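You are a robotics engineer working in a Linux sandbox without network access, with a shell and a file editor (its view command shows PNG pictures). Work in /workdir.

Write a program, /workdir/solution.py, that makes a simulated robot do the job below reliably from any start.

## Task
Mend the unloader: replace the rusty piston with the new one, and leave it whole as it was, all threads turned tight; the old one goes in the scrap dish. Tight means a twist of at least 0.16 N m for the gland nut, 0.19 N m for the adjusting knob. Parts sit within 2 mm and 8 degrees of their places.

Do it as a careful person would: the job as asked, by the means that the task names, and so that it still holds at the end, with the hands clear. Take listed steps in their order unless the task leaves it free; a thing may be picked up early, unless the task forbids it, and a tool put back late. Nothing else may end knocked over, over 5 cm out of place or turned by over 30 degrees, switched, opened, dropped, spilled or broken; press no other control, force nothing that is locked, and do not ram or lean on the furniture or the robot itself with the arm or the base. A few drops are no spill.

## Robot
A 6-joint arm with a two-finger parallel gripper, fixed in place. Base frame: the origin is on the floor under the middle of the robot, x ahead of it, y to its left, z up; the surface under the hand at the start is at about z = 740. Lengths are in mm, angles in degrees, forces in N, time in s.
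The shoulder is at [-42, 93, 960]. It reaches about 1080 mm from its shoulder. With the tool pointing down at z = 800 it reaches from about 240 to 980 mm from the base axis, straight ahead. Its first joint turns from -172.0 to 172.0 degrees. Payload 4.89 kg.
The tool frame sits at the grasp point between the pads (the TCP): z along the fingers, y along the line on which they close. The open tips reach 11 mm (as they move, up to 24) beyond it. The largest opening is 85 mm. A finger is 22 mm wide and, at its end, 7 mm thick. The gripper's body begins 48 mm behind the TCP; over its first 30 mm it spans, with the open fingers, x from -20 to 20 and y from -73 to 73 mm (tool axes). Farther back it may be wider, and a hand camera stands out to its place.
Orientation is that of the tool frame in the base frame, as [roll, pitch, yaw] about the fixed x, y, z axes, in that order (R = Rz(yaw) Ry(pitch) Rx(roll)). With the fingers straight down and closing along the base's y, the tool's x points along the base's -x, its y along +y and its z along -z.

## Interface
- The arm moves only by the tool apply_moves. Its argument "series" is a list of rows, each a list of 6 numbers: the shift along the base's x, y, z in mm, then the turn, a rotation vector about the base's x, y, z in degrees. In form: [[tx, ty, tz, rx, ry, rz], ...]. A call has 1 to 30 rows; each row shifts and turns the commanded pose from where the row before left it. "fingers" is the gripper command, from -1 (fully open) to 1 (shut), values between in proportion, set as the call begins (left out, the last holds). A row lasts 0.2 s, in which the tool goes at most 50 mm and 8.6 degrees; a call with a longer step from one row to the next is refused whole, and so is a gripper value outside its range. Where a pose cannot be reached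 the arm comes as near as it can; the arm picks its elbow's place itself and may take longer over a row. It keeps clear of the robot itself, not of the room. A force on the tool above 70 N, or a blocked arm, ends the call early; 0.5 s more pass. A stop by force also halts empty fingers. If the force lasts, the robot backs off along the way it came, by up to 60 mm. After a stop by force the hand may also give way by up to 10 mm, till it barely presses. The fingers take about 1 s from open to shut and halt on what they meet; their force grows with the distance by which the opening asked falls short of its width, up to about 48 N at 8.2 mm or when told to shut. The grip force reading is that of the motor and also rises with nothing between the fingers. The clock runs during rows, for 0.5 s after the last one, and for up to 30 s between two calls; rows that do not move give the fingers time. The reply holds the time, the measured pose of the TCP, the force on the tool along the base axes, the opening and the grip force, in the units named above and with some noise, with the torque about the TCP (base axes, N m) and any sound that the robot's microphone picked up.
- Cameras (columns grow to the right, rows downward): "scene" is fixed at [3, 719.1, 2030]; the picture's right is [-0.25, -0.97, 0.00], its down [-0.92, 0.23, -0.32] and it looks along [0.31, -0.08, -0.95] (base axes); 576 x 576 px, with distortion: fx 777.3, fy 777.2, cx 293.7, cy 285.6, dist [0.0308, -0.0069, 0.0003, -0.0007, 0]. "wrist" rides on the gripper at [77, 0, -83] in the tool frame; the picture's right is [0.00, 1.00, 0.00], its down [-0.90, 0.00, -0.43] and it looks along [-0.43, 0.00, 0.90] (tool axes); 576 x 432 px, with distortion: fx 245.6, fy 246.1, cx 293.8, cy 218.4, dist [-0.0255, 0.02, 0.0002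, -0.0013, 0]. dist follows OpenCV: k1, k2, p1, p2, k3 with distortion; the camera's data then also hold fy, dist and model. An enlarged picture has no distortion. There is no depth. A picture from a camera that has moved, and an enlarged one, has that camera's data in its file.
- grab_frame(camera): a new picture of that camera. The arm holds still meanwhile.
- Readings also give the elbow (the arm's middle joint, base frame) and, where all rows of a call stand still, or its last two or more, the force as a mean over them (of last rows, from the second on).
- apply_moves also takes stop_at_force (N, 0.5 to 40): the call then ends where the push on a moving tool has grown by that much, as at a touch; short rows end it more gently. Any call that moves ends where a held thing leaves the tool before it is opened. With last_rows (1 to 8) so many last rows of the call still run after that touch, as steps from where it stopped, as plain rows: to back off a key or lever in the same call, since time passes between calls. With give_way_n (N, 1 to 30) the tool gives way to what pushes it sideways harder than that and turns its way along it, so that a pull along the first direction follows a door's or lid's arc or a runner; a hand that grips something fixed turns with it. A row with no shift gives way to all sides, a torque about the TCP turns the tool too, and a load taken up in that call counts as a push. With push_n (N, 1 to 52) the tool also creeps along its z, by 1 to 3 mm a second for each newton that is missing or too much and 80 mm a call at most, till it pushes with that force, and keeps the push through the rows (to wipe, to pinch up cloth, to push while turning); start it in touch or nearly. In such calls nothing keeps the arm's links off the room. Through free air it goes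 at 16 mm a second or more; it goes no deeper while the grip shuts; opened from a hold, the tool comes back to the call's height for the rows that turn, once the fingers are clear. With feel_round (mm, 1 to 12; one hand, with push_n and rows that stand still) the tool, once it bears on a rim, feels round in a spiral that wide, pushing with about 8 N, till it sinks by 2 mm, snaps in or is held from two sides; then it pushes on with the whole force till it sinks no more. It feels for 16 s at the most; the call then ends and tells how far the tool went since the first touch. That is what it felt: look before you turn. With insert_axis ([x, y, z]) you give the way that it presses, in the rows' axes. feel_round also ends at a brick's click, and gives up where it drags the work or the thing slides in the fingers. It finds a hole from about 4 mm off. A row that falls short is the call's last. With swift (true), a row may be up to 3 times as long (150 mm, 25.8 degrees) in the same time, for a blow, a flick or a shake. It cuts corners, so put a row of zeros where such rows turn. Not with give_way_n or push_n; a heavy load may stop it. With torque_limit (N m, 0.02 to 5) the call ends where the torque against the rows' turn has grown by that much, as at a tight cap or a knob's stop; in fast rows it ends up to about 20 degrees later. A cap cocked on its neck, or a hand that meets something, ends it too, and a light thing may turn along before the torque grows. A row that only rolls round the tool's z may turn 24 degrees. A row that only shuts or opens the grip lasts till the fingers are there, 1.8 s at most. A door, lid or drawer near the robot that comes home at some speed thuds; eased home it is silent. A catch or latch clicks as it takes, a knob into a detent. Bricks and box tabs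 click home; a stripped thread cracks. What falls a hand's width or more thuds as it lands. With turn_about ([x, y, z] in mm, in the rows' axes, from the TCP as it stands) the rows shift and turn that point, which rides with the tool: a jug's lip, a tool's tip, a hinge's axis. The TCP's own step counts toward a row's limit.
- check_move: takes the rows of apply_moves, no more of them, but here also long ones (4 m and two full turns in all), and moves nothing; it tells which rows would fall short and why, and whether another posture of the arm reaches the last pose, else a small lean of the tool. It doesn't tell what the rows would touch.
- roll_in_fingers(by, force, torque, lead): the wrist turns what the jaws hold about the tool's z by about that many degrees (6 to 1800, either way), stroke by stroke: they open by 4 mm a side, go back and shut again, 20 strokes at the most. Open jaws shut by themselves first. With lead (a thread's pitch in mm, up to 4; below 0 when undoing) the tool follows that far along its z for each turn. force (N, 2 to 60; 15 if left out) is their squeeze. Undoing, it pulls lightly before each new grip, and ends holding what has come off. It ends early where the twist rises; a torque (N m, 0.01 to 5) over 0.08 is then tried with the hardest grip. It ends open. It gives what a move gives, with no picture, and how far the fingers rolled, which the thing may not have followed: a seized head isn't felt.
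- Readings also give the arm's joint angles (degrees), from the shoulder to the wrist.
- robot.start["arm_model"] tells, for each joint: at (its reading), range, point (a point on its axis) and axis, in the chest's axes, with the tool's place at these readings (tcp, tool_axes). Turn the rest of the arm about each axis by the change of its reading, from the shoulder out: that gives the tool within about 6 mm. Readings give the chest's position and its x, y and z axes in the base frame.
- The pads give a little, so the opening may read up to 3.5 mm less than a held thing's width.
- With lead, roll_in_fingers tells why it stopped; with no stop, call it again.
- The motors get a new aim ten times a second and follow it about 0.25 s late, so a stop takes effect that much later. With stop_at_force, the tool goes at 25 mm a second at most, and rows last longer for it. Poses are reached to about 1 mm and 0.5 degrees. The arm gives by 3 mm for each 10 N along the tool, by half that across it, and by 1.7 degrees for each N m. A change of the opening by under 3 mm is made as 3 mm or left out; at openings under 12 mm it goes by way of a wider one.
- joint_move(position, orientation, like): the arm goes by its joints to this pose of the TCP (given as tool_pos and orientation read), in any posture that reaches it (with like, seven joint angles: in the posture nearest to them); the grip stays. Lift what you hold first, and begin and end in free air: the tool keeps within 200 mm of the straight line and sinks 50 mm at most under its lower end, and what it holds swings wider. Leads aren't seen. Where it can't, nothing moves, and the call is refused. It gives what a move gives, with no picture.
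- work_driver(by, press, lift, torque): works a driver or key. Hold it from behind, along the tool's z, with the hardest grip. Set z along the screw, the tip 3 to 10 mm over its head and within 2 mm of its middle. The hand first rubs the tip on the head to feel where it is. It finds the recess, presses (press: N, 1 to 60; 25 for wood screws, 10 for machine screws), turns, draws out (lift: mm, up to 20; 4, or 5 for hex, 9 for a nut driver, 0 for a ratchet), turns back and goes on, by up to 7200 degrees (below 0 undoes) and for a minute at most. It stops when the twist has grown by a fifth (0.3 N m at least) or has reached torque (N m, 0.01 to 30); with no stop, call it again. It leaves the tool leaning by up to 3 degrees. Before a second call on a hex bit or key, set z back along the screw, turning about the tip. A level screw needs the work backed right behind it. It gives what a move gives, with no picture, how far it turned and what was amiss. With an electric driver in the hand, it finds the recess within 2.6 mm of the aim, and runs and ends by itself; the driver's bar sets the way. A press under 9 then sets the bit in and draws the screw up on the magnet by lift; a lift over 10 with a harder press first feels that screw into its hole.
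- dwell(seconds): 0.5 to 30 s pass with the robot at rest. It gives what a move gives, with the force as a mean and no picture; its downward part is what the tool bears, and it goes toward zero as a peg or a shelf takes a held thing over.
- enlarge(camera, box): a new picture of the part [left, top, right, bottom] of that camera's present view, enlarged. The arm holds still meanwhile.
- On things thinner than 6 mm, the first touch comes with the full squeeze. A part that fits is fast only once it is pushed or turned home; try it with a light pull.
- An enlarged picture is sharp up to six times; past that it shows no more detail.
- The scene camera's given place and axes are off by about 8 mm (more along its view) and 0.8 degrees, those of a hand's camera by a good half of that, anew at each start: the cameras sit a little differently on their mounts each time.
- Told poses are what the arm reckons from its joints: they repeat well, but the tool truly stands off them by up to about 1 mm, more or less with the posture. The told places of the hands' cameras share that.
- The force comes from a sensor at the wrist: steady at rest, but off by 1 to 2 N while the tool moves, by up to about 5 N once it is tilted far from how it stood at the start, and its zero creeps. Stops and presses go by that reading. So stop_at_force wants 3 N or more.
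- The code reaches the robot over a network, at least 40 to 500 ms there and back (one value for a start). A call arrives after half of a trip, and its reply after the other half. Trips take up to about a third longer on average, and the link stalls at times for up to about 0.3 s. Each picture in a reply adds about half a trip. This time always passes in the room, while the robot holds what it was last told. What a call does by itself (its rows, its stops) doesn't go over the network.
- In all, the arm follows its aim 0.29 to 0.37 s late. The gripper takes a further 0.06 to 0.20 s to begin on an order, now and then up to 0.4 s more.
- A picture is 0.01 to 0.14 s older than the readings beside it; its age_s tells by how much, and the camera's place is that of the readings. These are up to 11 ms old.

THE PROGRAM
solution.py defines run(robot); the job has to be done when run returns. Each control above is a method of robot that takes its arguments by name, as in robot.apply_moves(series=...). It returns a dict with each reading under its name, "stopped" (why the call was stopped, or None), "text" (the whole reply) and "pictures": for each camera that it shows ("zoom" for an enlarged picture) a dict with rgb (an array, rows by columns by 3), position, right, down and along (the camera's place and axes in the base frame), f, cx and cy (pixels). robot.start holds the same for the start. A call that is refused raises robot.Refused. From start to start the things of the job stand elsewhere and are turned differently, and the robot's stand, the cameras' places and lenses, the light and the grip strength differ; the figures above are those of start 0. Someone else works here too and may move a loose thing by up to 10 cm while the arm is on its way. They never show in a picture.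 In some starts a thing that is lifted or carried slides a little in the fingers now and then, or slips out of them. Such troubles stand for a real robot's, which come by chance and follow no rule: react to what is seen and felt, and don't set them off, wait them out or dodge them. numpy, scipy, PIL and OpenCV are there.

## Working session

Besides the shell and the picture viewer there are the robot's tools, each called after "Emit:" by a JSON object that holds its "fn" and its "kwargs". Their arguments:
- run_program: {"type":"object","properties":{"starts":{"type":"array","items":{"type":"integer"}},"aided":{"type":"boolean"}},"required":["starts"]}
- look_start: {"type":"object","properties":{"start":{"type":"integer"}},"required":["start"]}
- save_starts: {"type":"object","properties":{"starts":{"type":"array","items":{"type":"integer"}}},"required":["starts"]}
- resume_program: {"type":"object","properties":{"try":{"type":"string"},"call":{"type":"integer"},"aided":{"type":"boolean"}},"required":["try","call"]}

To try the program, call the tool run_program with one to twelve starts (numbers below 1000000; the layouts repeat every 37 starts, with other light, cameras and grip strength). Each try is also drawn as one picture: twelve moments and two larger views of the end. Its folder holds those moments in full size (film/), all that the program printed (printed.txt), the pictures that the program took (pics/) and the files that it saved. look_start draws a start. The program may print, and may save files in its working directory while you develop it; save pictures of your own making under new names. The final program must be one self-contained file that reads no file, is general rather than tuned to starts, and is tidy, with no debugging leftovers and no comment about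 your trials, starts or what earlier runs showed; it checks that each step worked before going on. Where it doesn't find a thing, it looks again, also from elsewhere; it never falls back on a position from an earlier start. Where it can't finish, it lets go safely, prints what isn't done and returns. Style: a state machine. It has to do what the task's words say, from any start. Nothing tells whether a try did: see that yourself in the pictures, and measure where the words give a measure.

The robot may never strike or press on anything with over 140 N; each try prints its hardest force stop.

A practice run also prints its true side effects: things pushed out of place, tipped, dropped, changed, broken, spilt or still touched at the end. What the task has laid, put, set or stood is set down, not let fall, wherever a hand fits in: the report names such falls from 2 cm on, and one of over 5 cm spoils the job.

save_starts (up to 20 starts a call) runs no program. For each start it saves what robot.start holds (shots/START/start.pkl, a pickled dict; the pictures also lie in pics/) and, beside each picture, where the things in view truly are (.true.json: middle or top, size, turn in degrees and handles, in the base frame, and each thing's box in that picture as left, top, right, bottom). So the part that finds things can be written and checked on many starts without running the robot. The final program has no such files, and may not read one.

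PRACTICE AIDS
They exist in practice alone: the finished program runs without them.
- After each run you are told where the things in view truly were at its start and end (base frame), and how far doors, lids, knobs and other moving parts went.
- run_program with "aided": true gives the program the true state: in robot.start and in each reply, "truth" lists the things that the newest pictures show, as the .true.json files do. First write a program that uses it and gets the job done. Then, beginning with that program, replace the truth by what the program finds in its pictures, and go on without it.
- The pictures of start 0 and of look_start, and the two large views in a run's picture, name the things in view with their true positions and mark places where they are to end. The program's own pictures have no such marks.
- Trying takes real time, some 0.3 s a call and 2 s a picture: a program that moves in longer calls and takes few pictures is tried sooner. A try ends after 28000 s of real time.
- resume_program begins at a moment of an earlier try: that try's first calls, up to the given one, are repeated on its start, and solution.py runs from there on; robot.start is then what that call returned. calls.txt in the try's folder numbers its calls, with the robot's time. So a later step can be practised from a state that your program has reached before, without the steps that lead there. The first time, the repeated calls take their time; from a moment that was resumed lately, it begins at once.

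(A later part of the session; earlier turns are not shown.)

```bash
cd /workdir && sed -n 262,580p src/40_job.py
```

```text
            return moved[1].shifted(across * ((believed.foot - moved[1].foot) @ across))
        drop = slid[1].foot[2] - believed.foot[2]
        return believed.shifted(UP * drop) if abs(drop) > 2 and slid[0] > 0.7 * part.match else believed


# ---------------------------------------------------------------------------------- the job

class State(Enum):
    FIND_VALVE = auto()
    CALIBRATE = auto()
    SURVEY = auto()
    NEXT_STEP = auto()
    SEARCH = auto()
    PICK = auto()
    UNSCREW = auto()
    LIFT = auto()
    PARK = auto()
    SCRAP = auto()
    FIT = auto()
    TIGHTEN = auto()
    INSPECT = auto()
    WITHDRAW = auto()
    DONE = auto()


@dataclass
class Step:
    """A part and the state that delivers it: PARK, SCRAP or FIT."""
    part: Part
    goal: State
    picks: int = 0
    searches: int = 0
    blocked: tuple = ()     # tool axes with which the fingers did not get down to it

    def __str__(self):
        return f"{self.goal.name.lower()} the {self.part.name}"


class Job:
    """The state machine. Each state is the method of its name and returns the next state."""

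    def __init__(self, robot):
        self.robot = robot
        self.arm = Arm(robot)
        self.site = site = Site(self.arm)
        self.steps = ([Step(part, State.PARK) for part in site.stack] + [Step(site.rusty, State.SCRAP)]
                      + [Step(part, State.FIT) for part in [site.new] + site.stack[::-1]])
        self.held = None        # the carried part's pose in the tool frame
        self.setbacks = 0

    @property
    def step(self):
        return self.steps[0]

    @property
    def part(self):
        return self.step.part

    def run(self):
        state = State.FIND_VALVE
        while state is not State.DONE:
            try:
                try:
                    state = getattr(self, state.name.lower())()
                except (Setback, self.robot.Refused) as setback:
                    state = self.recover(state, setback)
            except (Failure, Setback, self.robot.Refused) as failure:
                print(f"Cannot go on: {failure}.")
                state = State.DONE if state is State.WITHDRAW else State.WITHDRAW
        print("Not done: " + "; ".join(map(str, self.steps)) + "." if self.steps else "The unloader is mended.")

    def recover(self, state, setback):
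        """Gets the hand free after a setback and tells where to go on."""
        print(f"Setback in {state.name}: {setback}.")
        self.setbacks += 1
        if self.setbacks > 25 or state is State.WITHDRAW:
            raise Failure("too many setbacks")
        if self.site.bench is None or self.site.new.pose is None and state is State.SURVEY:
            self.arm.rise(20)
            return State.FIND_VALVE
        if self.arm.load:
            return State.PARK if state is not State.LIFT and self.rise_with_load() else self.let_go()
        return self.let_go()

    def let_go(self):
        arm = self.arm
        self.part.trail = (arm.position,) + tuple(p for p in self.part.trail[:1] if apart(p, arm.position) > 25)
        arm.load = self.held = None
        arm.fingers(max(arm.opening, self.part.width + 16))
        self.robot.dwell(seconds=2.0)
        arm.climb(self.site.level_z(CROSSING))
        self.part.pose = None
        return State.NEXT_STEP

    # -- getting to know the place

    def find_valve(self):
        """Finds the knob's red disc in the cameras' views, from more places if need be."""
        arm, height = self.arm, BENCH_GUESS + LOOKOUT
        views, start = [View(picture) for picture in self.robot.start["pictures"].values()], arm.home(arm.aim)
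        for azimuth in sorted((-55, -20, 20, 55), key=lambda angle: abs(wrap(angle + 180 - start))) + [None]:
            hints = [(abs(disc_place(view, rim)[0][2] - BENCH_GUESS - KNOB_TOP),
                      view.on_plane(rim.mean(axis=0), BENCH_GUESS + KNOB_TOP)[0]) for view in views for rim in red_discs(view)]
            for _, hint in sorted(hints, key=lambda item: item[0])[:3]:
                if 300 < apart(hint, arm.shoulder) < 1100 and self.valve_near(hint):
                    return State.CALIBRATE
            if azimuth is not None:
                point = at_height(arm.shoulder + level(azimuth) * 480, height + 50)
                arm.travel(point, arm.home(point), 0.0, height)
                views = [arm.frame(), View(self.robot.grab_frame(camera="scene")["pictures"]["scene"])]
        raise Failure("the valve was not found")

    def valve_near(self, hint):
        """Checks with the wrist camera for a level disc of the right size and height near the hint."""
        arm, height = self.arm, BENCH_GUESS + LOOKOUT
        home = arm.home(hint)
        arm.travel(at_height(hint + level(home) * max(110, apart(hint, arm.shoulder) - 780), height), home, 0.0, height)
        view = arm.frame()
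        for place, _ in (disc_place(view, rim) for rim in red_discs(view)):
            if abs(place[2] - BENCH_GUESS - KNOB_TOP) < 70:
                close = arm.zoom(place, 40)
                for disc, unround in (disc_place(close, rim) for rim in red_discs(close)):
                    if unround < 0.04 and apart(disc, place) < 30:
                        self.site.valve = disc - UP * KNOB_TOP
                        return True
        return False

    def calibrate(self):
        """Circles the knob to get the valve's axis and the camera's mount, and touches it for the height."""
        arm, site = self.arm, self.site
        home, pictures, rims = arm.home(site.valve), [], []
        arm.fingers(85)
        for swing, height, inward in ((0, 62, 0), (-130, 56, 0), (-130, 24, 0), (0, 24, 0), (130, 24, 0), (130, 56, 0),
                                      (65, 56, -35), (110, 150, 0), (0, 150, 0), (-110, 150, 0), (0, 56, 0)):
            point = site.on_axis(KNOB_TOP + height) + level(home + swing) * inward
            point = arm.drawn_in([*point, home + swing, 0.0])[:3]
            arm.move(point, home + swing, spin=8 if np.linalg.norm(point - arm.aim) > 1 else 20, rest=2)
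            picture = arm.zoom_picture(site.on_axis(KNOB_TOP), 26)
            for rim in sorted(red_discs(View(picture)), key=np.ptp)[-1:]:
                pictures.append(picture)
                rims.append(rim)
            if len(rims) == 1:
                site.valve = disc_place(View(pictures[0]), rims[0])[0] - UP * KNOB_TOP
        if len(rims) < 8:
            raise Setback("the knob's disc was not seen from all sides")
        rough = calibrate(pictures, rims, site.on_axis(KNOB_TOP))[1]
        arm.move(rough + UP * (fingertip(0) + 24), fingers=-1.0)
        arm.fingers(0)
        if not arm.touch(rough[2] + fingertip(0), slow=14, beyond=14):
            raise Setback("the knob's top was not felt")
        top = arm.position[2] - fingertip(0)
        arm.rise(15)
        arm.mount, disc, misfit = calibrate(pictures, rims, at_height(rough, top + DISC_PROUD))
        if misfit > 0.6:
            raise Setback("the views of the knob do not agree")
        site.valve = at_height(disc, top - KNOB_TOP)
        for part in site.stack + [site.rusty]:
            part.pose = Pose.upright(site.on_axis(part.seat))
        return State.SURVEY

    def survey(self):
        """Maps the bench and finds the dish and the new piston before anything is taken apart."""
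        site = self.site
        views = site.survey_views()
        site.bench = Bench(site.valve, views)
        site.dish = site.bench.find_dish(views)
        if site.dish is None:
            raise Setback("the scrap dish was not seen")
        blocks = [place for place in site.bench.grey_blocks(views) if apart(place, site.valve) > 70]
        site.new.pose = site.examine(site.new, blocks)
        if site.new.pose is None:
            raise Setback("the new piston was not seen")
        if site.new.pose.lean < 12:
            site.holder = site.new.pose.foot
        site.at_survey = [hull for part in (site.stack[0], site.new) for hull in part.hull(part.pose)]
        return State.NEXT_STEP

    def next_step(self):
        if not self.steps:
            return State.INSPECT
        return State.SEARCH if self.part.pose is None else State.PICK

    def search(self):
        self.step.searches += 1
        if self.step.searches > 8:
            raise Failure(f"the {self.part.name} was not found")
        self.part.pose, self.part.found = self.site.search(self.part), True
        return State.NEXT_STEP

    # -- taking a part

    def carry_tilt(self, lean):
        """The tool tilt with which a part that has this lean in the hand is delivered, and how badly that suits."""
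        if self.step.goal is State.SCRAP:
            tilt = float(np.clip(lean - math.copysign(88, lean), -20, 32))
            return tilt, max(0.0, 76 - abs(lean - tilt))
        tilt = float(np.clip(lean, *TILTS))
        if abs(lean - tilt) > self.part.steady_lean:
            return float(np.clip(lean - math.copysign(90, lean), *TILTS)), abs(lean - tilt) + 15
        return tilt, abs(lean - tilt)

    def grasps(self):
        """Ways to take the part, best first, as (TCP, yaw, tilt, opening)."""
        arm, site, part = self.arm, self.site, self.part
        posts, clutter, options = site.obstacles(part), site.clutter(part.pose.foot), []
        home, lowest = arm.home(part.pose.foot), part.span(part.pose)[0]
        tilts = (0, -20, 20, -35, 35, 45, 55) + ((-45,) if lowest > site.level_z(40) else ())
        if site.on_valve(part.pose) and self.step.goal is not State.SCRAP:
            tilts = (0,)
        for pose in part.ways(part.pose):
            if 12 < pose.lean < 168:
                yaws = [arm.near_home(pose.foot, heading(pose.axis) + angle) for angle in (0, 180)]
            else:
                yaws = home + around(135, 15)
            for yaw, tilt, gap in itertools.product(yaws, tilts, (16, 9)):
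                axes, opening = attitude(yaw, tilt), max(part.width, 2 * part.shape.radius) + gap
                point = pose.point(part.grip) - axes[:, 2] * (fingertip(part.width) - part.bite)
                point[2] = max(point[2], lowest + 1.8 + finger_depth(part.width, tilt))
                lean = wrap(tilt + math.degrees(math.atan2(pose.axis @ level(yaw), pose.axis[2])))
                carry, misfit = self.carry_tilt(lean)
                merit = (4 * min(site.clearance(point, axes, opening, posts), 4)
                         + 0.6 * np.clip(site.clearance(point, axes, opening, clutter), -25, 4)
                         - 2 * misfit - 0.1 * (abs(tilt) + abs(carry)) - 0.03 * abs(yaw - home) - 4 * (gap < 16)
                         - 0.1 * arm.stretch(point, axes) - self.awkwardness(point, yaw, tilt)
                         - 25 * sum(np.trace(axes.T @ tried) > 2.75 for tried in self.step.blocked))
                options.append((merit, point, yaw, tilt, opening))
        return [option[1:] for option in sorted(options, key=lambda option: -option[0])]

    def awkwardness(self, point, yaw, tilt):
        """A cost for poses that bring the wrist down to the bench or the last joint to its end."""
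        outward = -attitude(yaw, tilt)[:, 2] @ level(self.arm.home(point))
        return 400 * max(0.0, outward - 0.72) + 3 * max(0.0, abs(yaw - self.arm.home(point)) - 163 + 0.3 * abs(tilt))

    def reachable(self, options, height):
        """The first of these (TCP, yaw, tilt, ...) options that the arm can get to."""
        for option in options[:60]:
            if self.arm.can_reach(*option[:3], height):
                return option
        raise Failure(f"the arm cannot reach far enough to {self.step}")

    def pick(self):
        """Hovers over the part, makes sure that it is still there, and grips it."""
        arm, site, part = self.arm, self.site, self.part
        self.step.picks += 1
        if self.step.picks > 10:
            raise Failure(f"too many tries to {self.step}")
        point, yaw, tilt, opening = self.reachable(self.grasps(), site.level_z(CROSSING))
        on_valve = site.on_valve(part.pose)
        top = site.level_z(STEM_TOP) if on_valve else 0.0
        hover = max(part.span(part.pose)[1], top) + 16 + finger_depth(opening, tilt)
        arm.fingers(opening)
        arm.travel(at_height(point, hover), yaw, tilt, site.level_z(CROSSING))
        seen = part.pose if on_valve and part.found else site.confirm(part, part.pose)
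        if seen is None:
            raise Setback(f"the {part.name} is not where it was")
        if not on_valve:
            shift = seen.point(part.grip) - part.pose.point(part.grip)
            aligned = max(pose.axis @ part.pose.axis for pose in part.ways(seen)) > 0.985
            point, part.pose = point + shift, seen
            if not aligned or np.linalg.norm(shift) > 10:
                return State.PICK
        if on_valve and part.thread:
            arm.roll(arm.home(point) - 125)
        arm.move(at_height(point, hover), rest=0)
        self.reach_down(point)
        self.grip()
        if part.shape.hexagon >= 0 and tilt == 0 and not 12 < part.pose.lean < 168:
            self.grip_flats()
        return State.UNSCREW if on_valve and part.thread else State.LIFT

    def reach_down(self, point):
        """Lowers the open fingers round the part. For a part that was lost, they feel for the floor if it is near."""
        arm, part = self.arm, self.part
        lowest = part.span(part.pose)[0]
        floor_z = lowest + finger_depth(arm.opening, arm.tilt)
        if part.found and point[2] < floor_z + 8 and not self.site.on_valve(part.pose):
            felt = arm.touch(floor_z, slow=10.0, beyond=9.0)
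            shift = arm.position[2] - floor_z if felt else 0.0
            if shift < min(10.0, part.span(part.pose)[1] - lowest - 3):
                part.pose = part.pose.shifted(UP * shift)
                arm.move(point + UP * shift)
                return
        elif arm.move(point, step=4.0, stop_at_force=6):
            return
        self.step.blocked += (attitude(arm.yaw, arm.tilt),)
        raise Setback(f"the fingers were blocked on the way to the {part.name}")

    def grip(self):
        arm, part = self.arm, self.part
        arm.fingers(max(0.0, part.width - 10))
        widest = max(part.width, 2 * part.shape.radius)
        if not part.width - 3.5 < arm.opening < widest + 3 or arm.reading["gripper_force"] < 10:
            raise Setback(f"the fingers did not close on the {part.name}")

    def grip_flats(self):
        """Turns the hand until the opening shows that it has the nut by two flats."""
        arm, part = self.arm, self.part
        corners = part.width / math.cos(math.pi / 6)
        off = 30 - math.degrees(math.acos(min(1.0, (arm.opening + 0.2) / corners)))
        for by in (off, -2 * off):
            if arm.opening > part.width + 0.8:
                arm.fingers(corners + 7)
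                arm.roll(arm.yaw + by)
                self.grip()

    def unscrew(self):
        """Undoes the part stroke by stroke until a light pull brings it along."""
        arm, part = self.arm, self.part
        start, slack = arm.yaw, arm.push
        stroke = 60 * int((arm.home(arm.aim) + 163 - start) / 60)
        for _ in range(math.ceil(part.thread / PITCH * 360 / stroke) + 4):
            arm.roll(start + stroke, PITCH * stroke / 360)
            part.pose = part.pose.shifted(UP * PITCH * stroke / 360)
            arm.rise(2.5, step=1.0, rest=3)
            if arm.push > slack - 2.8:
                part.pose = part.pose.shifted(UP * 2.5)
                return State.LIFT
            arm.rise(-2.5, rest=0)
            arm.fingers(2 * part.shape.radius + 12)
```

```bash
cd /workdir && cat src/10_vision.py src/30_scene.py
```

```text
"""Mends the unloader valve: strips it, scraps the rusty piston, fits the new one and rebuilds it.

Lengths are in mm and angles in degrees. Heights of the valve's parts count from the bench top.
"""
import copy
import itertools
import math
from dataclasses import dataclass
from enum import Enum, auto

import cv2
import numpy as np
from scipy.optimize import least_squares, minimize
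from scipy.spatial.transform import Rotation

UP = np.array([0.0, 0.0, 1.0])


# ---------------------------------------------------------------------------------- geometry

def wrap(angle):
    return (angle + 180.0) % 360.0 - 180.0


def level(angle):
    """The horizontal unit vector with this heading."""
    return np.array([math.cos(math.radians(angle)), math.sin(math.radians(angle)), 0.0])


def heading(vector):
    return math.degrees(math.atan2(vector[1], vector[0]))


def at_height(point, z):
    return np.array([point[0], point[1], z], float)


def apart(a, b):
    """Horizontal distance between points."""
    return np.linalg.norm(np.asarray(a)[..., :2] - np.asarray(b)[..., :2], axis=-1)


def turn(vector):
    return Rotation.from_rotvec(vector, degrees=True).as_matrix()


def grid(*axes):
    """All sums of offsets along the given (direction, offsets) axes."""
    return np.array([sum(steps) for steps in itertools.product(
        *[np.outer(offsets, direction) for direction, offsets in axes])])


def around(reach, step):
    count = round(reach / step)
    return np.arange(-count, count + 1) * float(step)


@dataclass
class Pose:
    """Where a part is: the middle of its foot, and its axes (the third runs from foot to top)."""
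    foot: np.ndarray
    axes: np.ndarray

    @staticmethod
    def upright(foot):
        return Pose(np.array(foot, float), np.eye(3))

    @property
    def axis(self):
        return self.axes[:, 2]

    @property
    def lean(self):
        return math.degrees(math.acos(np.clip(self.axis[2], -1.0, 1.0)))

    def point(self, height):
        return self.foot + self.axis * height

    def shifted(self, shift):
        return Pose(self.foot + shift, self.axes)

    def turned(self, vector, height):
        """Turned about the point of its axis at this height."""
        axes = turn(vector) @ self.axes
        return Pose(self.point(height) - axes[:, 2] * height, axes)


@dataclass
class Shape:
    """A turned part: (bottom, top, radius) segments less their chamfers, of which one may be a hexagon,
    a bore right through, and (height, radius) rings that show on it. A coil fills its outline only roughly."""
    height: float
    segments: tuple
    bore: float = 0.0
    rings: tuple = ()
    hexagon: int = -1
    coil: bool = False

    @property
    def radius(self):
        return max(segment[2] for segment in self.segments)

    @property
    def size(self):
        return math.hypot(self.height / 2, self.radius)

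    def contains(self, points):
        radial, z = np.hypot(points[..., 0], points[..., 1]), points[..., 2]
        inside = np.zeros(z.shape, bool)
        for i, (low, high, radius) in enumerate(self.segments):
            if i == self.hexagon:
                phase = np.arctan2(points[..., 1], points[..., 0]) % (math.pi / 3) - math.pi / 6
                radius = radius * math.cos(math.pi / 6) / np.cos(phase)
            inside |= (z > low + 0.05) & (z < high - 0.05) & (radial < radius - 0.15)
        return inside & (radial > self.bore + 0.15 if self.bore else True)

    def outline(self, eye, above):
        """The short lines (starts, ends) of the edges seen from an eye in the part's own frame."""
        def loop(z, radius, corners):
            angles = np.linspace(0, 2 * math.pi, corners + 1)
            return np.column_stack([radius * np.cos(angles), radius * np.sin(angles), np.full(corners + 1, z)])

        def split(a, b):
            return np.linspace(a, b, 2 + int(np.linalg.norm(b - a) / 3))

        lines = [loop(z, radius, 24) for z, radius in self.rings]
        if self.bore:
            lines += [loop(z, self.bore, 18) for z in (self.segments[0][0], self.segments[-1][1])]
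        for i, (low, high, radius) in enumerate(self.segments):
            if i == self.hexagon:
                bottom, top = loop(low, radius, 6), loop(high, radius, 6)
                for k in range(6):
                    lines += [split(bottom[k], bottom[k + 1]), split(top[k], top[k + 1]), split(bottom[k], top[k])]
                continue
            lines += [loop(z, radius, int(12 + 1.5 * radius)) for z in (low, high)]
            if math.hypot(eye[0], eye[1]) > radius:
                spread = math.degrees(math.acos(radius / math.hypot(eye[0], eye[1])))
                for side in (-1, 1):
                    rim = level(heading(eye) + side * spread) * radius
                    lines.append(split(rim + UP * low, rim + UP * high))
        starts, ends = np.vstack([line[:-1] for line in lines]), np.vstack([line[1:] for line in lines])
        sight = (eye - starts) / np.linalg.norm(eye - starts, axis=1)[:, None]
        path = starts[:, None] + sight[:, None] * np.geomspace(0.6, 2 * self.size, 22)[:, None]
        seen = ~self.contains(path).any(axis=1) & (starts[:, 2] >= above)
        return starts[seen], ends[seen]


# ---------------------------------------------------------------------------------- pictures

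class View:
    """A picture with its camera; mount is the camera's error (shift, turn) in its own axes."""

    def __init__(self, picture, mount=(0.0,) * 6):
        self.rgb = np.asarray(picture["rgb"], np.float32)
        told = Rotation.from_matrix(np.column_stack([picture[k] for k in ("right", "down", "along")])).as_matrix()
        self.eye = np.array(picture["position"], float) + told @ np.array(mount[:3])
        self.axes = told @ turn(mount[3:])
        self.focal = np.array([picture["f"], picture.get("fy", picture["f"])], float)
        self.centre = np.array([picture["cx"], picture["cy"]], float)
        self.dist = np.array(picture.get("dist", np.zeros(5)), float)
        self.fields = {}

    def project(self, points):
        local = (np.asarray(points) - self.eye) @ self.axes
        xy = local[..., :2] / np.maximum(local[..., 2:], 1.0)
        if self.dist.any():
            k1, k2, p1, p2, k3 = self.dist
            x, y = xy[..., 0], xy[..., 1]
            r2 = np.minimum(x * x + y * y, 4.0)
            gain = 1 + r2 * (k1 + r2 * (k2 + r2 * k3))
            xy = np.stack([x * gain + 2 * p1 * x * y + p2 * (r2 + 2 * x * x),
                           y * gain + 2 * p2 * x * y + p1 * (r2 + 2 * y * y)], axis=-1)
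        return xy * self.focal + self.centre

    def rays(self, pixels):
        xy = (np.asarray(pixels, float).reshape(-1, 1, 2) - self.centre) / self.focal
        xy = cv2.undistortPoints(xy, np.eye(3), self.dist)[:, 0]
        return np.column_stack([xy, np.ones(len(xy))]) @ self.axes.T

    def on_plane(self, pixels, z):
        rays = self.rays(pixels)
        return self.eye + rays * ((z - self.eye[2]) / rays[:, 2:])

    def scale(self, point):
        """Pixels to the millimetre at this point."""
        return self.focal[0] / max((point - self.eye) @ self.axes[:, 2], 1.0)

    def sample(self, image, points):
        """An image of this view at a 2-D array of points; zero outside the picture."""
        pixels = self.project(points).astype(np.float32)
        return cv2.remap(image, pixels[..., 0], pixels[..., 1], cv2.INTER_LINEAR)

    def cover(self, hulls):
        """A mask of the pixels that these groups of points enclose."""
        mask = np.zeros(self.rgb.shape[:2], np.uint8)
        for points in hulls:
            cv2.fillConvexPoly(mask, cv2.convexHull(self.project(points).astype(np.int32)), 1)
        return mask

    def tint(self, blur=1.0):
        """Per pixel: log brightness, redness and blueness. The last two hardly change in shadow."""
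        logs = np.log(cv2.GaussianBlur(self.rgb, (0, 0), blur) + 4.0)
        return np.dstack([logs[..., 1], logs[..., 0] - logs[..., 1], logs[..., 2] - logs[..., 1]])

    def painted(self, mask):
        """This view with only a mask in it."""
        view = copy.copy(self)
        view.rgb, view.fields = np.dstack([mask * np.float32(24)] * 3), {}
        return view

    def edges(self, blur):
        """Sharp edges as (cos, sin) of twice their normal's angle, spread over blur pixels."""
        if not self.fields:
            logs = np.log(cv2.GaussianBlur(self.rgb, (0, 0), 1.3) + 16.0)
            gx, gy = (cv2.Sobel(logs, cv2.CV_32F, *order, scale=0.125) for order in ((1, 0), (0, 1)))
            field = np.dstack([(gx * gx - gy * gy).sum(axis=2), 2 * (gx * gy).sum(axis=2)])
            strength = np.sqrt(np.linalg.norm(field, axis=2, keepdims=True)) + 1e-6
            self.fields[0] = field / (strength * (strength + 0.04))
        blur = max(0.5, round(2 * blur) / 2)
        if blur not in self.fields:
            narrow, wide = (cv2.GaussianBlur(self.fields[0], (0, 0), s) for s in (blur, 2 * blur + 6))
            self.fields[blur] = (narrow - wide) * math.hypot(1.0, blur / 2.5)
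        return self.fields[blur]


class Matcher:
    """Fits a shape's edges to one or more views. Edges lower than above on the part are left out."""

    def __init__(self, views, shape, above=-1.0):
        self.views, self.shape, self.above = views, shape, above

    def scores(self, pose, shifts, blur):
        total = np.zeros(len(shifts))
        for view in self.views:
            starts, ends = (pose.foot + p @ pose.axes.T
                            for p in self.shape.outline((view.eye - pose.foot) @ pose.axes, self.above))
            dx, dy = (view.project(ends) - view.project(starts)).T
            length = np.hypot(dx, dy) + 1e-6
            normals = np.column_stack([dy * dy - dx * dx, -2 * dx * dy]) / (length * length.sum())[:, None]
            field = view.edges(blur * view.scale(pose.point(self.shape.height / 2)))
            total += np.einsum("spk,pk->s", view.sample(field, (starts + ends) / 2 + shifts[:, None]), normals)
        return total / len(self.views)

    def scan(self, poses, shifts, blur):
        """The best shift of each pose, best first."""
        found = []
        for pose in poses:
            scores = self.scores(pose, shifts, blur)
            found.append((scores.max(), pose.shifted(shifts[scores.argmax()])))
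        return [pose for _, pose in sorted(found, key=lambda item: -item[0])]

    def polish(self, pose, slides, turns, blur):
        """Climbs to the best fit along the given directions and about the given axes: (score, pose)."""
        slides, turns = np.reshape(slides, (-1, 3)), np.reshape(turns, (-1, 3))
        degrees = math.degrees(1.0 / self.shape.size)

        def moved(x):
            spin = x[len(slides):] @ turns * degrees
            return pose.shifted(x[:len(slides)] @ slides).turned(spin, self.shape.height / 2)

        x = np.zeros(len(slides) + len(turns))
        for width in (blur, 0.6 if self.shape.coil else 0.15):
            result = minimize(lambda v: -self.scores(moved(v), np.zeros((1, 3)), width)[0], x, method="Nelder-Mead",
                              options={"initial_simplex": np.vstack([x, x + np.eye(len(x)) * (width + 0.2)]),
                                       "xatol": width / 4, "fatol": 1.0, "maxfev": 40 * len(x)})
            x = result.x
        return -result.fun, moved(x)

    def spins(self, pose, step):
        """The pose at each turn about its own axis that makes a difference."""
        angles = np.arange(0, 60, step) if self.shape.hexagon >= 0 else [0]
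        return [pose.turned(pose.axis * angle, 0) for angle in angles]

    def fit(self, poses, shifts, slides, turns, blur=0.6, keep=3):
        """Scans the poses and shifts, then polishes the best few: (score, pose)."""
        best = self.scan([spun for pose in poses for spun in self.spins(pose, 12)], shifts, blur)[:keep]
        own = self.shape.hexagon >= 0 and len(turns) < 3
        return max((self.polish(pose, slides, list(turns) + [pose.axis] * own, blur) for pose in best),
                   key=lambda item: item[0])


# ---------------------------------------------------------------------------------- the knob's disc

def red_discs(view):
    """The red discs with a dark ring round them, each as its rim in pixels."""
    rgb = cv2.GaussianBlur(view.rgb, (0, 0), 0.7)
    redness = (rgb[..., 0] - rgb[..., 1:].max(axis=2)) / (rgb[..., 0] + 20)
    angles = np.linspace(0, 2 * math.pi, 48, endpoint=False)
    rims = []
    for contour in cv2.findContours((redness > 0.38).astype(np.uint8), cv2.RETR_LIST, cv2.CHAIN_APPROX_NONE)[0]:
        if cv2.contourArea(contour) < 30 or len(contour) < 12:
            continue
        centre, (a, b), angle = cv2.fitEllipse(contour)
        if min(a, b) < 0.5 * max(a, b) or abs(cv2.contourArea(contour) / (math.pi * a * b / 4) - 1) > 0.12:
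            continue
        spokes = np.column_stack([(a + 1) * np.cos(angles), (b + 1) * np.sin(angles)]) @ turn(UP * angle)[:2, :2].T / 2
        steps = np.linspace(0.6, 1.4, 81)
        pixels = (centre + spokes[:, None] * steps[:, None]).astype(np.float32)
        seen = cv2.remap(rgb, pixels[..., 0], pixels[..., 1], cv2.INTER_LINEAR)
        red = seen[..., 0] - seen[..., 1]
        inner, outer = red[:, :20].mean(axis=1, keepdims=True), red[:, -10:].mean(axis=1, keepdims=True)
        ring = seen[:, -5:, 0].mean(axis=1) / seen[:, :20, 0].mean(axis=1)
        if np.percentile(ring, 75) < 0.7:
            reach = steps[0] + 0.01 * (np.clip((red - outer) / np.maximum(inner - outer, 1), 0, 1) > 0.5).sum(axis=1)
            rims.append(centre + spokes * (reach[:, None] - 0.005))
    return rims


def disc_place(view, rim):
    """Where a level disc of the knob's size would be if it made this rim, and how unround it would be."""
    points = view.on_plane(rim, view.eye[2] - 100.0)
    centre = points.mean(axis=0)
    radii = apart(points, centre)
    return view.eye + (centre - view.eye) * DISC_RADIUS / radii.mean(), radii.std() / radii.mean()


def calibrate(pictures, rims, disc):
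    """The wrist camera's mount error, the disc's place at the given height, and the misfit in mm."""
    def misfit(x):
        errors = [apart(View(picture, x[:6]).on_plane(rim, disc[2]), x[6:]) - DISC_RADIUS
                  for picture, rim in zip(pictures, rims)]
        return np.concatenate(errors + [x[:3] / 10, x[3:6]])

    result = least_squares(misfit, [0.0] * 6 + list(disc[:2]), loss="soft_l1", f_scale=0.5, diff_step=1e-6)
    return result.x[:6], at_height(result.x[6:], disc[2]), np.abs(result.fun[:-6]).mean()


# ---------------------------------------------------------------------------------- the bench

def kernel(inner, outer):
    """Rewards a filled inner mask and a void in the rest of the outer one."""
    band = outer & ~inner
    return (inner / inner.sum() - band / band.sum()).astype(np.float32)


class Bench:
    """A map of the bench top round the valve, made from the survey's views."""

    CELL = 2.0
    REACH = 440.0

    def __init__(self, valve, views):
        self.valve, self.z = valve, valve[2]
        x, y = np.meshgrid(around(self.REACH, self.CELL), around(self.REACH, self.CELL))
        self.cells = valve + np.dstack([x, y, np.zeros_like(x)])
        self.colour = np.zeros(3)
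        near = (np.hypot(x, y) > 80) & (np.hypot(x, y) < 170)
        tints = np.vstack([self.chart(view)[near] for view in views])
        tints = tints[tints[:, 0] > 3.5]
        self.colour = np.median(tints, axis=0)
        for _ in range(3):
            self.colour = np.median(tints[np.linalg.norm((tints - self.colour)[:, 1:], axis=1) < 0.1], axis=0)
        self.before = [self.chart(view, 8) for view in views]
        bare = np.any([self.bare(self.chart(view)) for view in views], axis=0).astype(np.uint8)
        patches = cv2.connectedComponents(cv2.morphologyEx(cv2.medianBlur(bare, 5), cv2.MORPH_OPEN, np.ones((7, 7), np.uint8)))[1]
        self.free = (np.isin(patches, patches[near]) & (patches > 0)).astype(np.uint8)

    def chart(self, view, height=0.0):
        """A view's tint against the bench's, cell by cell at this height."""
        return view.sample(view.tint(), self.cells + UP * height) - self.colour.astype(np.float32)

    @staticmethod
    def visible(chart):
        """Neither outside the picture nor behind the black hand."""
        return cv2.erode((chart[..., 0] > -1.15).astype(np.uint8), np.ones((3, 3), np.uint8)) > 0

    @staticmethod
    def bare(tint):
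        return (np.linalg.norm(tint[..., 1:], axis=-1) < 0.13) & (tint[..., 0] > -1.25)

    def mean(self, charts, values):
        """The mean of one value per chart, over the charts that show each cell."""
        seen = np.array([self.visible(chart) for chart in charts])
        return ((seen * np.array(values)).sum(axis=0) / np.maximum(seen.sum(axis=0), 1)).astype(np.float32)

    def room(self):
        """Each cell's distance from all that is not bare bench."""
        return cv2.distanceTransform(np.pad(self.free, 1), cv2.DIST_L2, 5)[1:-1, 1:-1] * self.CELL

    def block(self, point, radius):
        self.free[apart(self.cells, point) < radius] = 0

    def clutter(self):
        """Points along the edges of all that is not bare bench."""
        edge = (self.free == 0) & (cv2.dilate(self.free, np.ones((9, 9), np.uint8)) > 0)
        return self.cells[::4, ::4][edge[::4, ::4]]

    def offsets(self, reach):
        return np.meshgrid(around(reach, self.CELL), around(reach, self.CELL))

    def peaks(self, image, least, spacing, count):
        """The places of the highest peaks of a map."""
        image, found = image.copy(), []
        while len(found) < count and image.max() > least:
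            found.append(self.cells[np.unravel_index(image.argmax(), image.shape)])
            image[apart(self.cells, found[-1]) < spacing] = 0
        return found

    def find_dish(self, views):
        """The middle and heading of the yellow scrap dish, or None."""
        charts = [self.chart(view, 0.75 * DISH_RIM) for view in views]
        yellow = self.mean(charts, [np.where(chart[..., 2] < -0.3, 0.5, -0.5) for chart in charts])
        x, y = self.offsets(DISH_HALF[0] + 34)
        best = (0.55, None)
        for angle in range(0, 180, 3):
            c, s, _ = level(angle)
            beyond = np.maximum(abs(x * c + y * s) - DISH_HALF[0], abs(y * c - x * s) - DISH_HALF[1])
            fit = cv2.filter2D(yellow, -1, kernel(beyond < 1, beyond < 15), borderType=cv2.BORDER_CONSTANT)
            if fit.max() > best[0]:
                best = (fit.max(), (self.cells[np.unravel_index(fit.argmax(), fit.shape)], angle))
        return best[1]

    def grey_blocks(self, views):
        """Places that look like the new piston's holder."""
        charts = [self.chart(view, 0.7 * HOLDER_TOP) for view in views]
        grey = self.mean(charts, [(chart[..., 2] > 0.13) & (chart[..., 2] < 0.5) for chart in charts])
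        radius = np.hypot(*self.offsets(50))
        return self.peaks(cv2.filter2D(grey, -1, kernel(radius < 20, (radius < 20) | (abs(radius - 42) < 8))),
                          0.1, 40, 6)

    def changes(self, views, known, radius, dish):
        """Places of about this radius that changed since the survey, whose poses these views repeat.
        The known things, each given by points round it, are left out."""
        values, window = [], np.ones((3, 3), np.uint8)
        for view, before in zip(views, self.before):
            now = self.chart(view, 8)
            now -= np.median((now - before)[self.bare(before) & self.visible(before)], axis=0)
            change = np.maximum(0, np.maximum(now - cv2.dilate(before, window), cv2.erode(before, window) - now))
            value = (np.clip((np.linalg.norm(change[..., 1:], axis=2) - 0.03) / 0.12, 0, 1)
                     + 0.4 * np.clip(change[..., 0] - 0.15, 0, 1))
            hidden = view.sample(cv2.dilate(view.cover(known), np.ones((7, 7), np.uint8)), self.cells + UP * 8)
            values.append(value * (hidden == 0))
        change = cv2.GaussianBlur(self.mean(self.before, values), (0, 0), 0.7 * radius / self.CELL)
        near_free = cv2.distanceTransform(1 - self.free, cv2.DIST_L2, 5) * self.CELL < 25
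        return self.peaks(change * (near_free | (apart(self.cells, self.valve) < 90) | (apart(self.cells, dish) < 90)),
                          0.015, 25 + radius, 6)
```

```bash
cd /workdir && cat dev/hook.py dev/drop.py dev/dr.py dev/lg.sh dev/lib.py dev/build.sh dev/mkdrop.py
```

```text
# ======== DEV ========
import pickle, time as _time, builtins, traceback
_log = open('log.txt', 'w')
def L(*a): builtins.print(*a, file=_log, flush=True)
def print(*a):
    L('PRINT', *a)
    if not a[0].startswith('Setback'): builtins.print(a[0][:90])
np.set_printoptions(precision=1, suppress=True, linewidth=200)
NAMES = {'top washer': 'spring washer', 'lower washer': 'spring washer'}
class Spy:
    def __init__(s, robot):
        s.r = robot; s.start = robot.start; s.Refused = robot.Refused; s.n = 0; s.pics = []; s.truth = robot.start.get('truth', []); s.job = None; s.state = ''; s.t = 0
    def __getattr__(s, name):
        def call(**k):
            r = getattr(s.r, name)(**k); s.n += 1
            if name == 'apply_moves':
                s.t = r['time']
                ex = [l for l in r['text'].split('\n') if not l.startswith(('time', 'tool_pos', 'orientation', 'contact_force', 'torque:', 'gripper_', 'joint', 'elbow', 'chest', 'mean force'))]
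                L(f"  {s.n} {r['time']} n={len(k['series'])} p={r['tool_pos']} o={r['orientation']} F={r.get('mean force', r['contact_force'])} T={r['torque'][2]} w={r['gripper_width']} g={r['gripper_force']}", ' | '.join(ex).replace('the force on the tool changed by as much as was asked; the commanded pose now lies on the row\'s line, as far along as the tool got', 'FORCE')[:160])
            elif name == 'check_move':
                if r.get('would fall short'): L('  check', s.n, r['would fall short'], r['text'][:140])
            elif r.get('pictures'):
                s.truth = r.get('truth', [])
                a = s.job.arm
                s.pics.append((dict(tag=s.state + ' ' + (s.job.part.name if s.job.steps else ''), n=s.n, p=a.reading['tool_pos'], o=a.reading['orientation'], truth=s.truth, mount=np.array(a.mount), valve=s.job.site.valve), r['pictures']))
            return r
        return call
def _truth(part, near):
    c = [t for t in SPY.truth if t['name'] == NAMES.get(part.name, part.name)]
    return min(c, key=lambda t: np.linalg.norm(np.array(t['centre']) - near)) if c else None
def _cmp(part, pose):
    m = part.middle(pose); t = _truth(part, m)
    return f"mid={m} lean={pose.lean:.0f}" + (f" err={m - t['centre']} tilt={t['tilt']}" if t else ' notruth')
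def _wrap(cls, name, after):
    f = getattr(cls, name)
    def g(self, *a, **k):
        t0 = _time.time(); r = f(self, *a, **k); after(self, a, r, _time.time() - t0); return r
    setattr(cls, name, g)
_wrap(Site, 'is_part', lambda s, a, r, t: L('SEE', SPY.n, a[0].name, bool(r), f'{a[1][0]:.2f}', _cmp(a[0], a[1][1])))
_wrap(Site, 'held_pose', lambda s, a, r, t: L('HELD', SPY.n, a[0].name, 'moved', r.foot - a[1].foot, _cmp(a[0], r)))
_wrap(Site, 'fit_resting', lambda s, a, r, t: L('REST', a[1], f'{t:.1f}s'))
_wrap(Site, 'fit_leaning', lambda s, a, r, t: L('LEAN', a[1], f'{t:.1f}s'))
_wrap(Bench, 'changes', lambda s, a, r, t: L('CHANGES', [p[:2] for p in r], 'truth', [(x['name'], x['centre'], x['tilt']) for x in SPY.truth if x['name'] == NAMES.get(SPY.job.part.name, SPY.job.part.name)]))
_wrap(Bench, 'find_dish', lambda s, a, r, t: L('DISH', r, [(x['top'], x['yaw']) for x in SPY.truth if x['name'] == 'scrap']))
_wrap(Job, 'reachable', lambda s, a, r, t: L('PLAN', r[0], f'yaw-home={r[1] - s.arm.home(r[0]):.0f} tilt={r[2]:.1f}', r[3:]))
_wrap(Job, 'calibrate', lambda s, a, r, t: L('CAL', s.site.valve, np.round(s.arm.mount, 2).tolist()))
for _st in State:
    if _st is not State.DONE:
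        def _mk(f, nm):
            def g(self):
                SPY.state = nm
                if nm != 'NEXT_STEP': L('==', nm, self.step if self.steps else '', f'n={SPY.n} t={SPY.t}')
                return f(self)
            return g
        setattr(Job, _st.name.lower(), _mk(getattr(Job, _st.name.lower()), _st.name))
#EXTRA
def run(robot):
    global SPY
    SPY = Spy(robot)
    try:
        SPY.job = Job(SPY); SPY.job.run()
    except Exception:
        L(traceback.format_exc()); builtins.print('CRASH', traceback.format_exc()[-400:])
    finally:
        pickle.dump(SPY.pics, open('pics.pkl', 'wb'))

_plan = {}
_follow = Arm.follow
def _dropping(self, path, **o):
    job = SPY.job
    if job is not None and self.load and job.steps:
        if not _plan:
            rng = np.random.default_rng(int(abs(SPY.start['tool_pos'][0]) * 10) + 2)
            for i in range(12): _plan[i] = (i in [1, 2, 3, 4, 5, 6, 7, 8, 9, 10, 11] and rng.random() < 0.6, 'LIFT' if rng.random() < (0.6 if i > 5 else 0.2) else 'GOAL', rng.uniform(0.3, 1.0))
        i = 12 - len(job.steps); on, when, frac = _plan[i]
        if on and len(path) > 3 and (SPY.state == 'LIFT') == (when == 'LIFT') and 'stop_at_force' not in o:
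            _plan[i] = (False, when, frac)
            _follow(self, path[:max(1, int(frac * (len(path) - 1)))])
            w, self.load = self.load, None
            self.fingers(min(85, w + 14)); self.fingers(max(0, w - 10))
            L('DROP', job.step, when, self.position - job.site.valve)
            raise Setback('it slipped out of the fingers')
    return _follow(self, path, **o)
Arm.follow = _dropping
import sys,re
# condensed: after each DROP/slip until the next LIFT
for run in sys.argv[1:]:
    L=[l.rstrip() for l in open(f'/workdir/runs/{run}/log.txt') if not l.startswith('  ')]
    print('#',run); n=0
    for l in L:
        if l.startswith('DROP') or ('Setback' in l and n<=0 and n>-99): n=7; print(' ',re.sub(' +',' ',l)[:110]); continue
        if l.startswith('== LIFT'): n=0
        if n>0 and l.startswith(('SEE','PRINT')) and 'slipped' not in l:
            n-=1; print('    ',re.sub(' +',' ',l)[:120])
            if n==0: n=-99
#!/bin/bash
# lg.sh run pattern nlines [all]
if [ -z "$4" ]; then grep -v '^  [0-9]' /workdir/runs/$1/log.txt; else cat /workdir/runs/$1/log.txt; fi | grep -m1 -A$3 -- "$2" | sed 's/array(//g; s/  */ /g' | cut -c1-${W:-170}
import glob,json,sys,time
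for f in sorted(glob.glob('/workdir/src/[0-9]*.py')): exec(open(f).read())
sys.path.insert(0,'/workdir/dev')
from show import *
np.set_printoptions(precision=2,suppress=True,linewidth=170)
def draw(v,sh,pose,above=-1,col=(0,255,0),im=None):
    im=v.rgb.astype(np.uint8).copy() if im is None else im
    a,b=(v.project(pose.foot+p@pose.axes.T) for p in sh.outline((v.eye-pose.foot)@pose.axes,above))
    for p in (a+b)/2: cv2.circle(im,(int(round(p[0]*4)),int(round(p[1]*4))),7,col,-1,cv2.LINE_AA,2)
    return im
#!/bin/bash
# build.sh final | dev [extra.py]
cd /workdir; cat src/[0-9]*.py > solution.py
if [ "$1" != final ]; then python3 - "$2" <<'P'
import sys
h=open('dev/hook.py').read()
open('solution.py','a').write(h.replace('#EXTRA',open(sys.argv[1]).read() if sys.argv[1] else ''))
P
fi
python3 -c "import ast;ast.parse(open('solution.py').read())" && wc -l solution.py
import sys
# mkdrop.py salt p [steps...]
salt,p=sys.argv[1:3]; steps=[int(s) for s in sys.argv[3:]] or list(range(12))
open('/workdir/dev/drop.py','w').write(f'''
_plan = {{}}
_follow = Arm.follow
def _dropping(self, path, **o):
    job = SPY.job
    if job is not None and self.load and job.steps:
        if not _plan:
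            rng = np.random.default_rng(int(abs(SPY.start['tool_pos'][0]) * 10) + {salt})
            for i in range(12): _plan[i] = (i in {steps} and rng.random() < {p}, 'LIFT' if rng.random() < (0.6 if i > 5 else 0.2) else 'GOAL', rng.uniform(0.3, 1.0))
        i = 12 - len(job.steps); on, when, frac = _plan[i]
        if on and len(path) > 3 and (SPY.state == 'LIFT') == (when == 'LIFT') and 'stop_at_force' not in o:
            _plan[i] = (False, when, frac)
            _follow(self, path[:max(1, int(frac * (len(path) - 1)))])
            w, self.load = self.load, None
            self.fingers(min(85, w + 14)); self.fingers(max(0, w - 10))
            L('DROP', job.step, when, self.position - job.site.valve)
            raise Setback('it slipped out of the fingers')
    return _follow(self, path, **o)
Arm.follow = _dropping
''')
```

```bash
cd /workdir && python3 dev/dr.py 021_start4 021_start8 021_start9 021_start10 021_start11 021_start12 | cut -c1-130
```

```text
# 021_start4
  DROP park the top washer GOAL [-68. 184.1 84.5]
     SEE 119 top washer True 0.35 mid=[ 661.7 -372.1 743.6] lean=0 err=[-0.3 -1.1 -0.4] tilt=0
     SEE 123 top washer True 0.42 mid=[ 661.5 -371.5 744.8] lean=0 err=[-0.5 -0.5 0.8] tilt=0
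  PRINT Setback in PARK: the valve spring did not come down on the bench.
     PRINT Setback in PARK: the valve spring did not come down on the bench.
     PRINT Setback in PARK: the valve spring did not come down on the bench.
     PRINT Setback in PARK: the valve spring did not come down on the bench.
     PRINT Setback in PARK: the valve spring did not come down on the bench.
     PRINT Setback in PARK: the valve spring did not come down on the bench.
     PRINT Setback in PARK: the valve spring did not come down on the bench.
     PRINT Setback in PARK: the valve spring did not come down on the bench.
# 021_start8
  DROP park the top washer GOAL [-68.4 172.6 140.7]
     SEE 125 top washer True 0.39 mid=[ 660.7 -331.2 743.1] lean=0 err=[-0.3 -0.2 -0.9] tilt=0
     SEE 129 top washer True 0.44 mid=[ 660.6 -331.3 744.1] lean=0 err=[-0.4 -0.3 0.1] tilt=0
  DROP park the valve spring GOAL [-220.4 -133.1 85.4]
     SEE 167 valve spring False 0.22 mid=[ 496.3 -622. 747.8] lean=89 err=[ 16.3 -23. -3.2] tilt=90
     SEE 171 valve spring False 0.00 mid=[ 727.3 -507.3 856.6] lean=0 notruth
     SEE 186 valve spring True 0.46 mid=[ 478.8 -599.2 752.1] lean=103 err=[-1.2 -0.2 1.1] tilt=90
     SEE 190 valve spring True 0.37 mid=[ 479.5 -599.7 750.2] lean=90 err=[-0.5 -0.7 -0.8] tilt=90
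     SEE 194 valve spring True 0.36 mid=[ 479.8 -600. 750.2] lean=90 err=[-0.2 -1. -0.8] tilt=90
  PRINT Setback in PARK: the valve spring did not come down on the bench.
     PRINT Setback in PARK: the valve spring did not come down on the bench.
     PRINT Setback in PARK: the valve spring did not come down on the bench.
     PRINT Setback in PARK: the valve spring did not come down on the bench.
     PRINT Setback in PARK: the valve spring did not come down on the bench.
     PRINT Setback in PARK: the valve spring did not come down on the bench.
     PRINT Setback in PARK: the valve spring did not come down on the bench.
     PRINT Setback in PARK: the valve spring did not come down on the bench.
# 021_start9
  DROP park the top washer GOAL [-115.7 112. 167. ]
     SEE 119 top washer True 0.44 mid=[432. 349.6 746.1] lean=0 err=[-0. 0.6 2.1] tilt=0
     SEE 123 top washer True 0.41 mid=[431.8 349. 744.9] lean=0 err=[-0.2 -0. 0.9] tilt=0
  DROP park the valve spring GOAL [ -5.8 -84.7 196.7]
     SEE 160 valve spring False 0.06 mid=[483.9 173.2 754.3] lean=80 err=[ 7.9 27.2 -0.7] tilt=180
     SEE 164 valve spring False 0.00 mid=[546. 236. 857.4] lean=0 notruth
     SEE 179 valve spring True 0.34 mid=[476.6 147.8 755.2] lean=0 err=[0.6 1.8 0.2] tilt=180
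     SEE 183 valve spring False 0.09 mid=[475.8 147.1 755.4] lean=0 err=[-0.2 1.1 0.4] tilt=180
     PRINT Setback in PICK: the valve spring is not where it was.
     SEE 192 valve spring True 0.33 mid=[476.6 147.7 755.6] lean=0 err=[0.6 1.7 0.6] tilt=180
     SEE 196 valve spring False 0.09 mid=[475.7 147. 755.4] lean=0 err=[-0.3 1. 0.4] tilt=180
# 021_start10
  DROP park the top washer GOAL [-116.9 40.1 113.3]
     SEE 119 top washer True 0.41 mid=[ 611. -468.7 742.6] lean=0 err=[ 0. 0.3 -1.4] tilt=0
     SEE 123 top washer True 0.44 mid=[ 610.8 -468.7 745. ] lean=0 err=[-0.2 0.3 1. ] tilt=0
  DROP scrap the rusty piston GOAL [-41.1 112.3 205.9]
     SEE 244 rusty piston False 0.18 mid=[ 668.6 -386. 756.3] lean=92 err=[-22.4 -44. -4.7] tilt=77
     SEE 248 rusty piston False 0.05 mid=[ 731.3 -506.8 862.2] lean=0 notruth
     SEE 263 rusty piston True 0.30 mid=[ 690.5 -342.5 760.4] lean=79 err=[-0.5 -0.5 -0.6] tilt=77
     SEE 267 rusty piston True 0.33 mid=[ 690.7 -343. 760.4] lean=79 err=[-0.3 -1. -0.6] tilt=77
     PRINT Setback in PICK: the fingers were blocked on the way to the rusty piston.
     SEE 278 rusty piston True 0.27 mid=[ 690.5 -342.3 759.7] lean=78 err=[-0.5 -0.3 -1.3] tilt=77
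     SEE 282 rusty piston True 0.36 mid=[ 690.2 -340.3 759.7] lean=78 err=[-0.8 1.7 -1.3] tilt=77
# 021_start11
  PRINT Setback in LIFT: the adjusting knob was caught on the way up.
     SEE 76 adjusting knob True 0.38 mid=[455.9 779.4 856.1] lean=0 err=[ 0.9 -0.6 0.1] tilt=0
  PRINT Setback in LIFT: the adjusting knob was caught on the way up.
     SEE 99 adjusting knob True 0.36 mid=[456.3 779.4 858.2] lean=0 err=[ 1.3 -0.6 0.2] tilt=0
  DROP park the top washer GOAL [-188.2 -92.7 167.7]
     SEE 141 top washer True 0.42 mid=[268.1 685. 742.8] lean=0 err=[ 1.1 0. -1.2] tilt=0
     SEE 145 top washer True 0.43 mid=[268. 684.8 745. ] lean=0 err=[ 1. -0.2 1. ] tilt=0
  DROP park the valve spring GOAL [ 76.1 -216.7 194.8]
     SEE 183 valve spring True 0.39 mid=[523. 549.1 757.4] lean=0 err=[ 1. -0.9 2.4] tilt=0
     SEE 187 valve spring True 0.43 mid=[523. 549.7 755.5] lean=0 err=[ 1. -0.3 0.5] tilt=0
  PRINT Setback in LIFT: it slipped out of the fingers.
     SEE 251 gland nut True 0.33 mid=[456.5 779.4 830. ] lean=0 err=[ 1.5 -0.6 -0. ] tilt=0
  DROP fit the new piston LIFT [ 40.5 -135.3 135.2]
     SEE 320 new piston True 0.42 mid=[496.5 643.5 790.1] lean=0 err=[ 1.5 -0.5 -0.9] tilt=0
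     SEE 324 new piston True 0.40 mid=[496.5 643.8 791. ] lean=0 err=[ 1.5 -0.2 0. ] tilt=0
  DROP fit the gland nut LIFT [-186.8 -165. 116.4]
     SEE 363 gland nut False 0.36 mid=[270.7 613.7 747.4] lean=0 err=[ 1.7 -0.3 -1.6] tilt=0
     SEE 367 gland nut False 0.07 mid=[456.5 779.7 844.3] lean=0 err=[187.5 165.7 95.3] tilt=0
     SEE 382 gland nut False 0.33 mid=[270.5 613.8 749.4] lean=0 err=[ 1.5 -0.2 0.4] tilt=0
     SEE 388 gland nut False 0.05 mid=[878.9 362.8 756.6] lean=90 notruth
     SEE 394 gland nut False 0.14 mid=[826.6 384.4 758.7] lean=76 notruth
     SEE 400 gland nut False 0.15 mid=[364.9 560.7 752.6] lean=90 notruth
     SEE 406 gland nut False 0.12 mid=[488.8 826.9 743.6] lean=180 notruth
# 021_start12
  DROP park the top washer GOAL [100. 171.7 195.1]
     SEE 118 top washer False 0.13 mid=[ 793.5 -354.4 757.9] lean=90 err=[15.5 6.6 13.9] tilt=180
     SEE 122 top washer False 0.05 mid=[ 679.5 -505.7 881.9] lean=0 err=[-0.5 -0.7 40.9] tilt=0
     SEE 137 top washer True 0.40 mid=[ 778.4 -360.7 743.9] lean=0 err=[ 0.4 0.3 -0.1] tilt=180
     SEE 141 top washer True 0.44 mid=[ 777.7 -360.6 744.9] lean=0 err=[-0.3 0.4 0.9] tilt=180
  DROP park the valve spring LIFT [ 0. -0.3 171.5]
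     SEE 174 valve spring True 0.38 mid=[ 678.4 -505.1 860.1] lean=0 err=[ 0.4 -0.1 0.1] tilt=0
  DROP park the lower washer LIFT [ -0.1 -0.6 151.3]
     SEE 208 lower washer True 0.29 mid=[ 679.7 -505.6 840.9] lean=0 err=[-0.3 -0.6 -0.1] tilt=0
  DROP park the gland nut GOAL [64.2 99.2 91.2]
     SEE 277 gland nut False 0.42 mid=[ 743.6 -405.3 748.6] lean=0 err=[-0.4 -0.3 -0.4] tilt=0
     SEE 281 gland nut False 0.09 mid=[ 679.9 -505.2 843.6] lean=0 err=[ -64.1 -100.2 94.6] tilt=0
     SEE 296 gland nut False 0.40 mid=[ 743.8 -405.2 749.1] lean=0 err=[-0.2 -0.2 0.1] tilt=0
     SEE 302 gland nut False 0.17 mid=[ 706.4 -539.2 763.3] lean=93 err=[ -37.6 -134.2 14.3] tilt=0
     SEE 308 gland nut False 0.11 mid=[ 664.6 -370.6 762.4] lean=90 err=[-79.4 34.4 13.4] tilt=0
     SEE 314 gland nut False 0.12 mid=[ 432. -542.3 738.9] lean=0 err=[-312. -137.3 -10.1] tilt=0
     SEE 320 gland nut False 0.09 mid=[ 253.5 -238.5 767.3] lean=87 err=[-490.5 166.5 18.3] tilt=0
```

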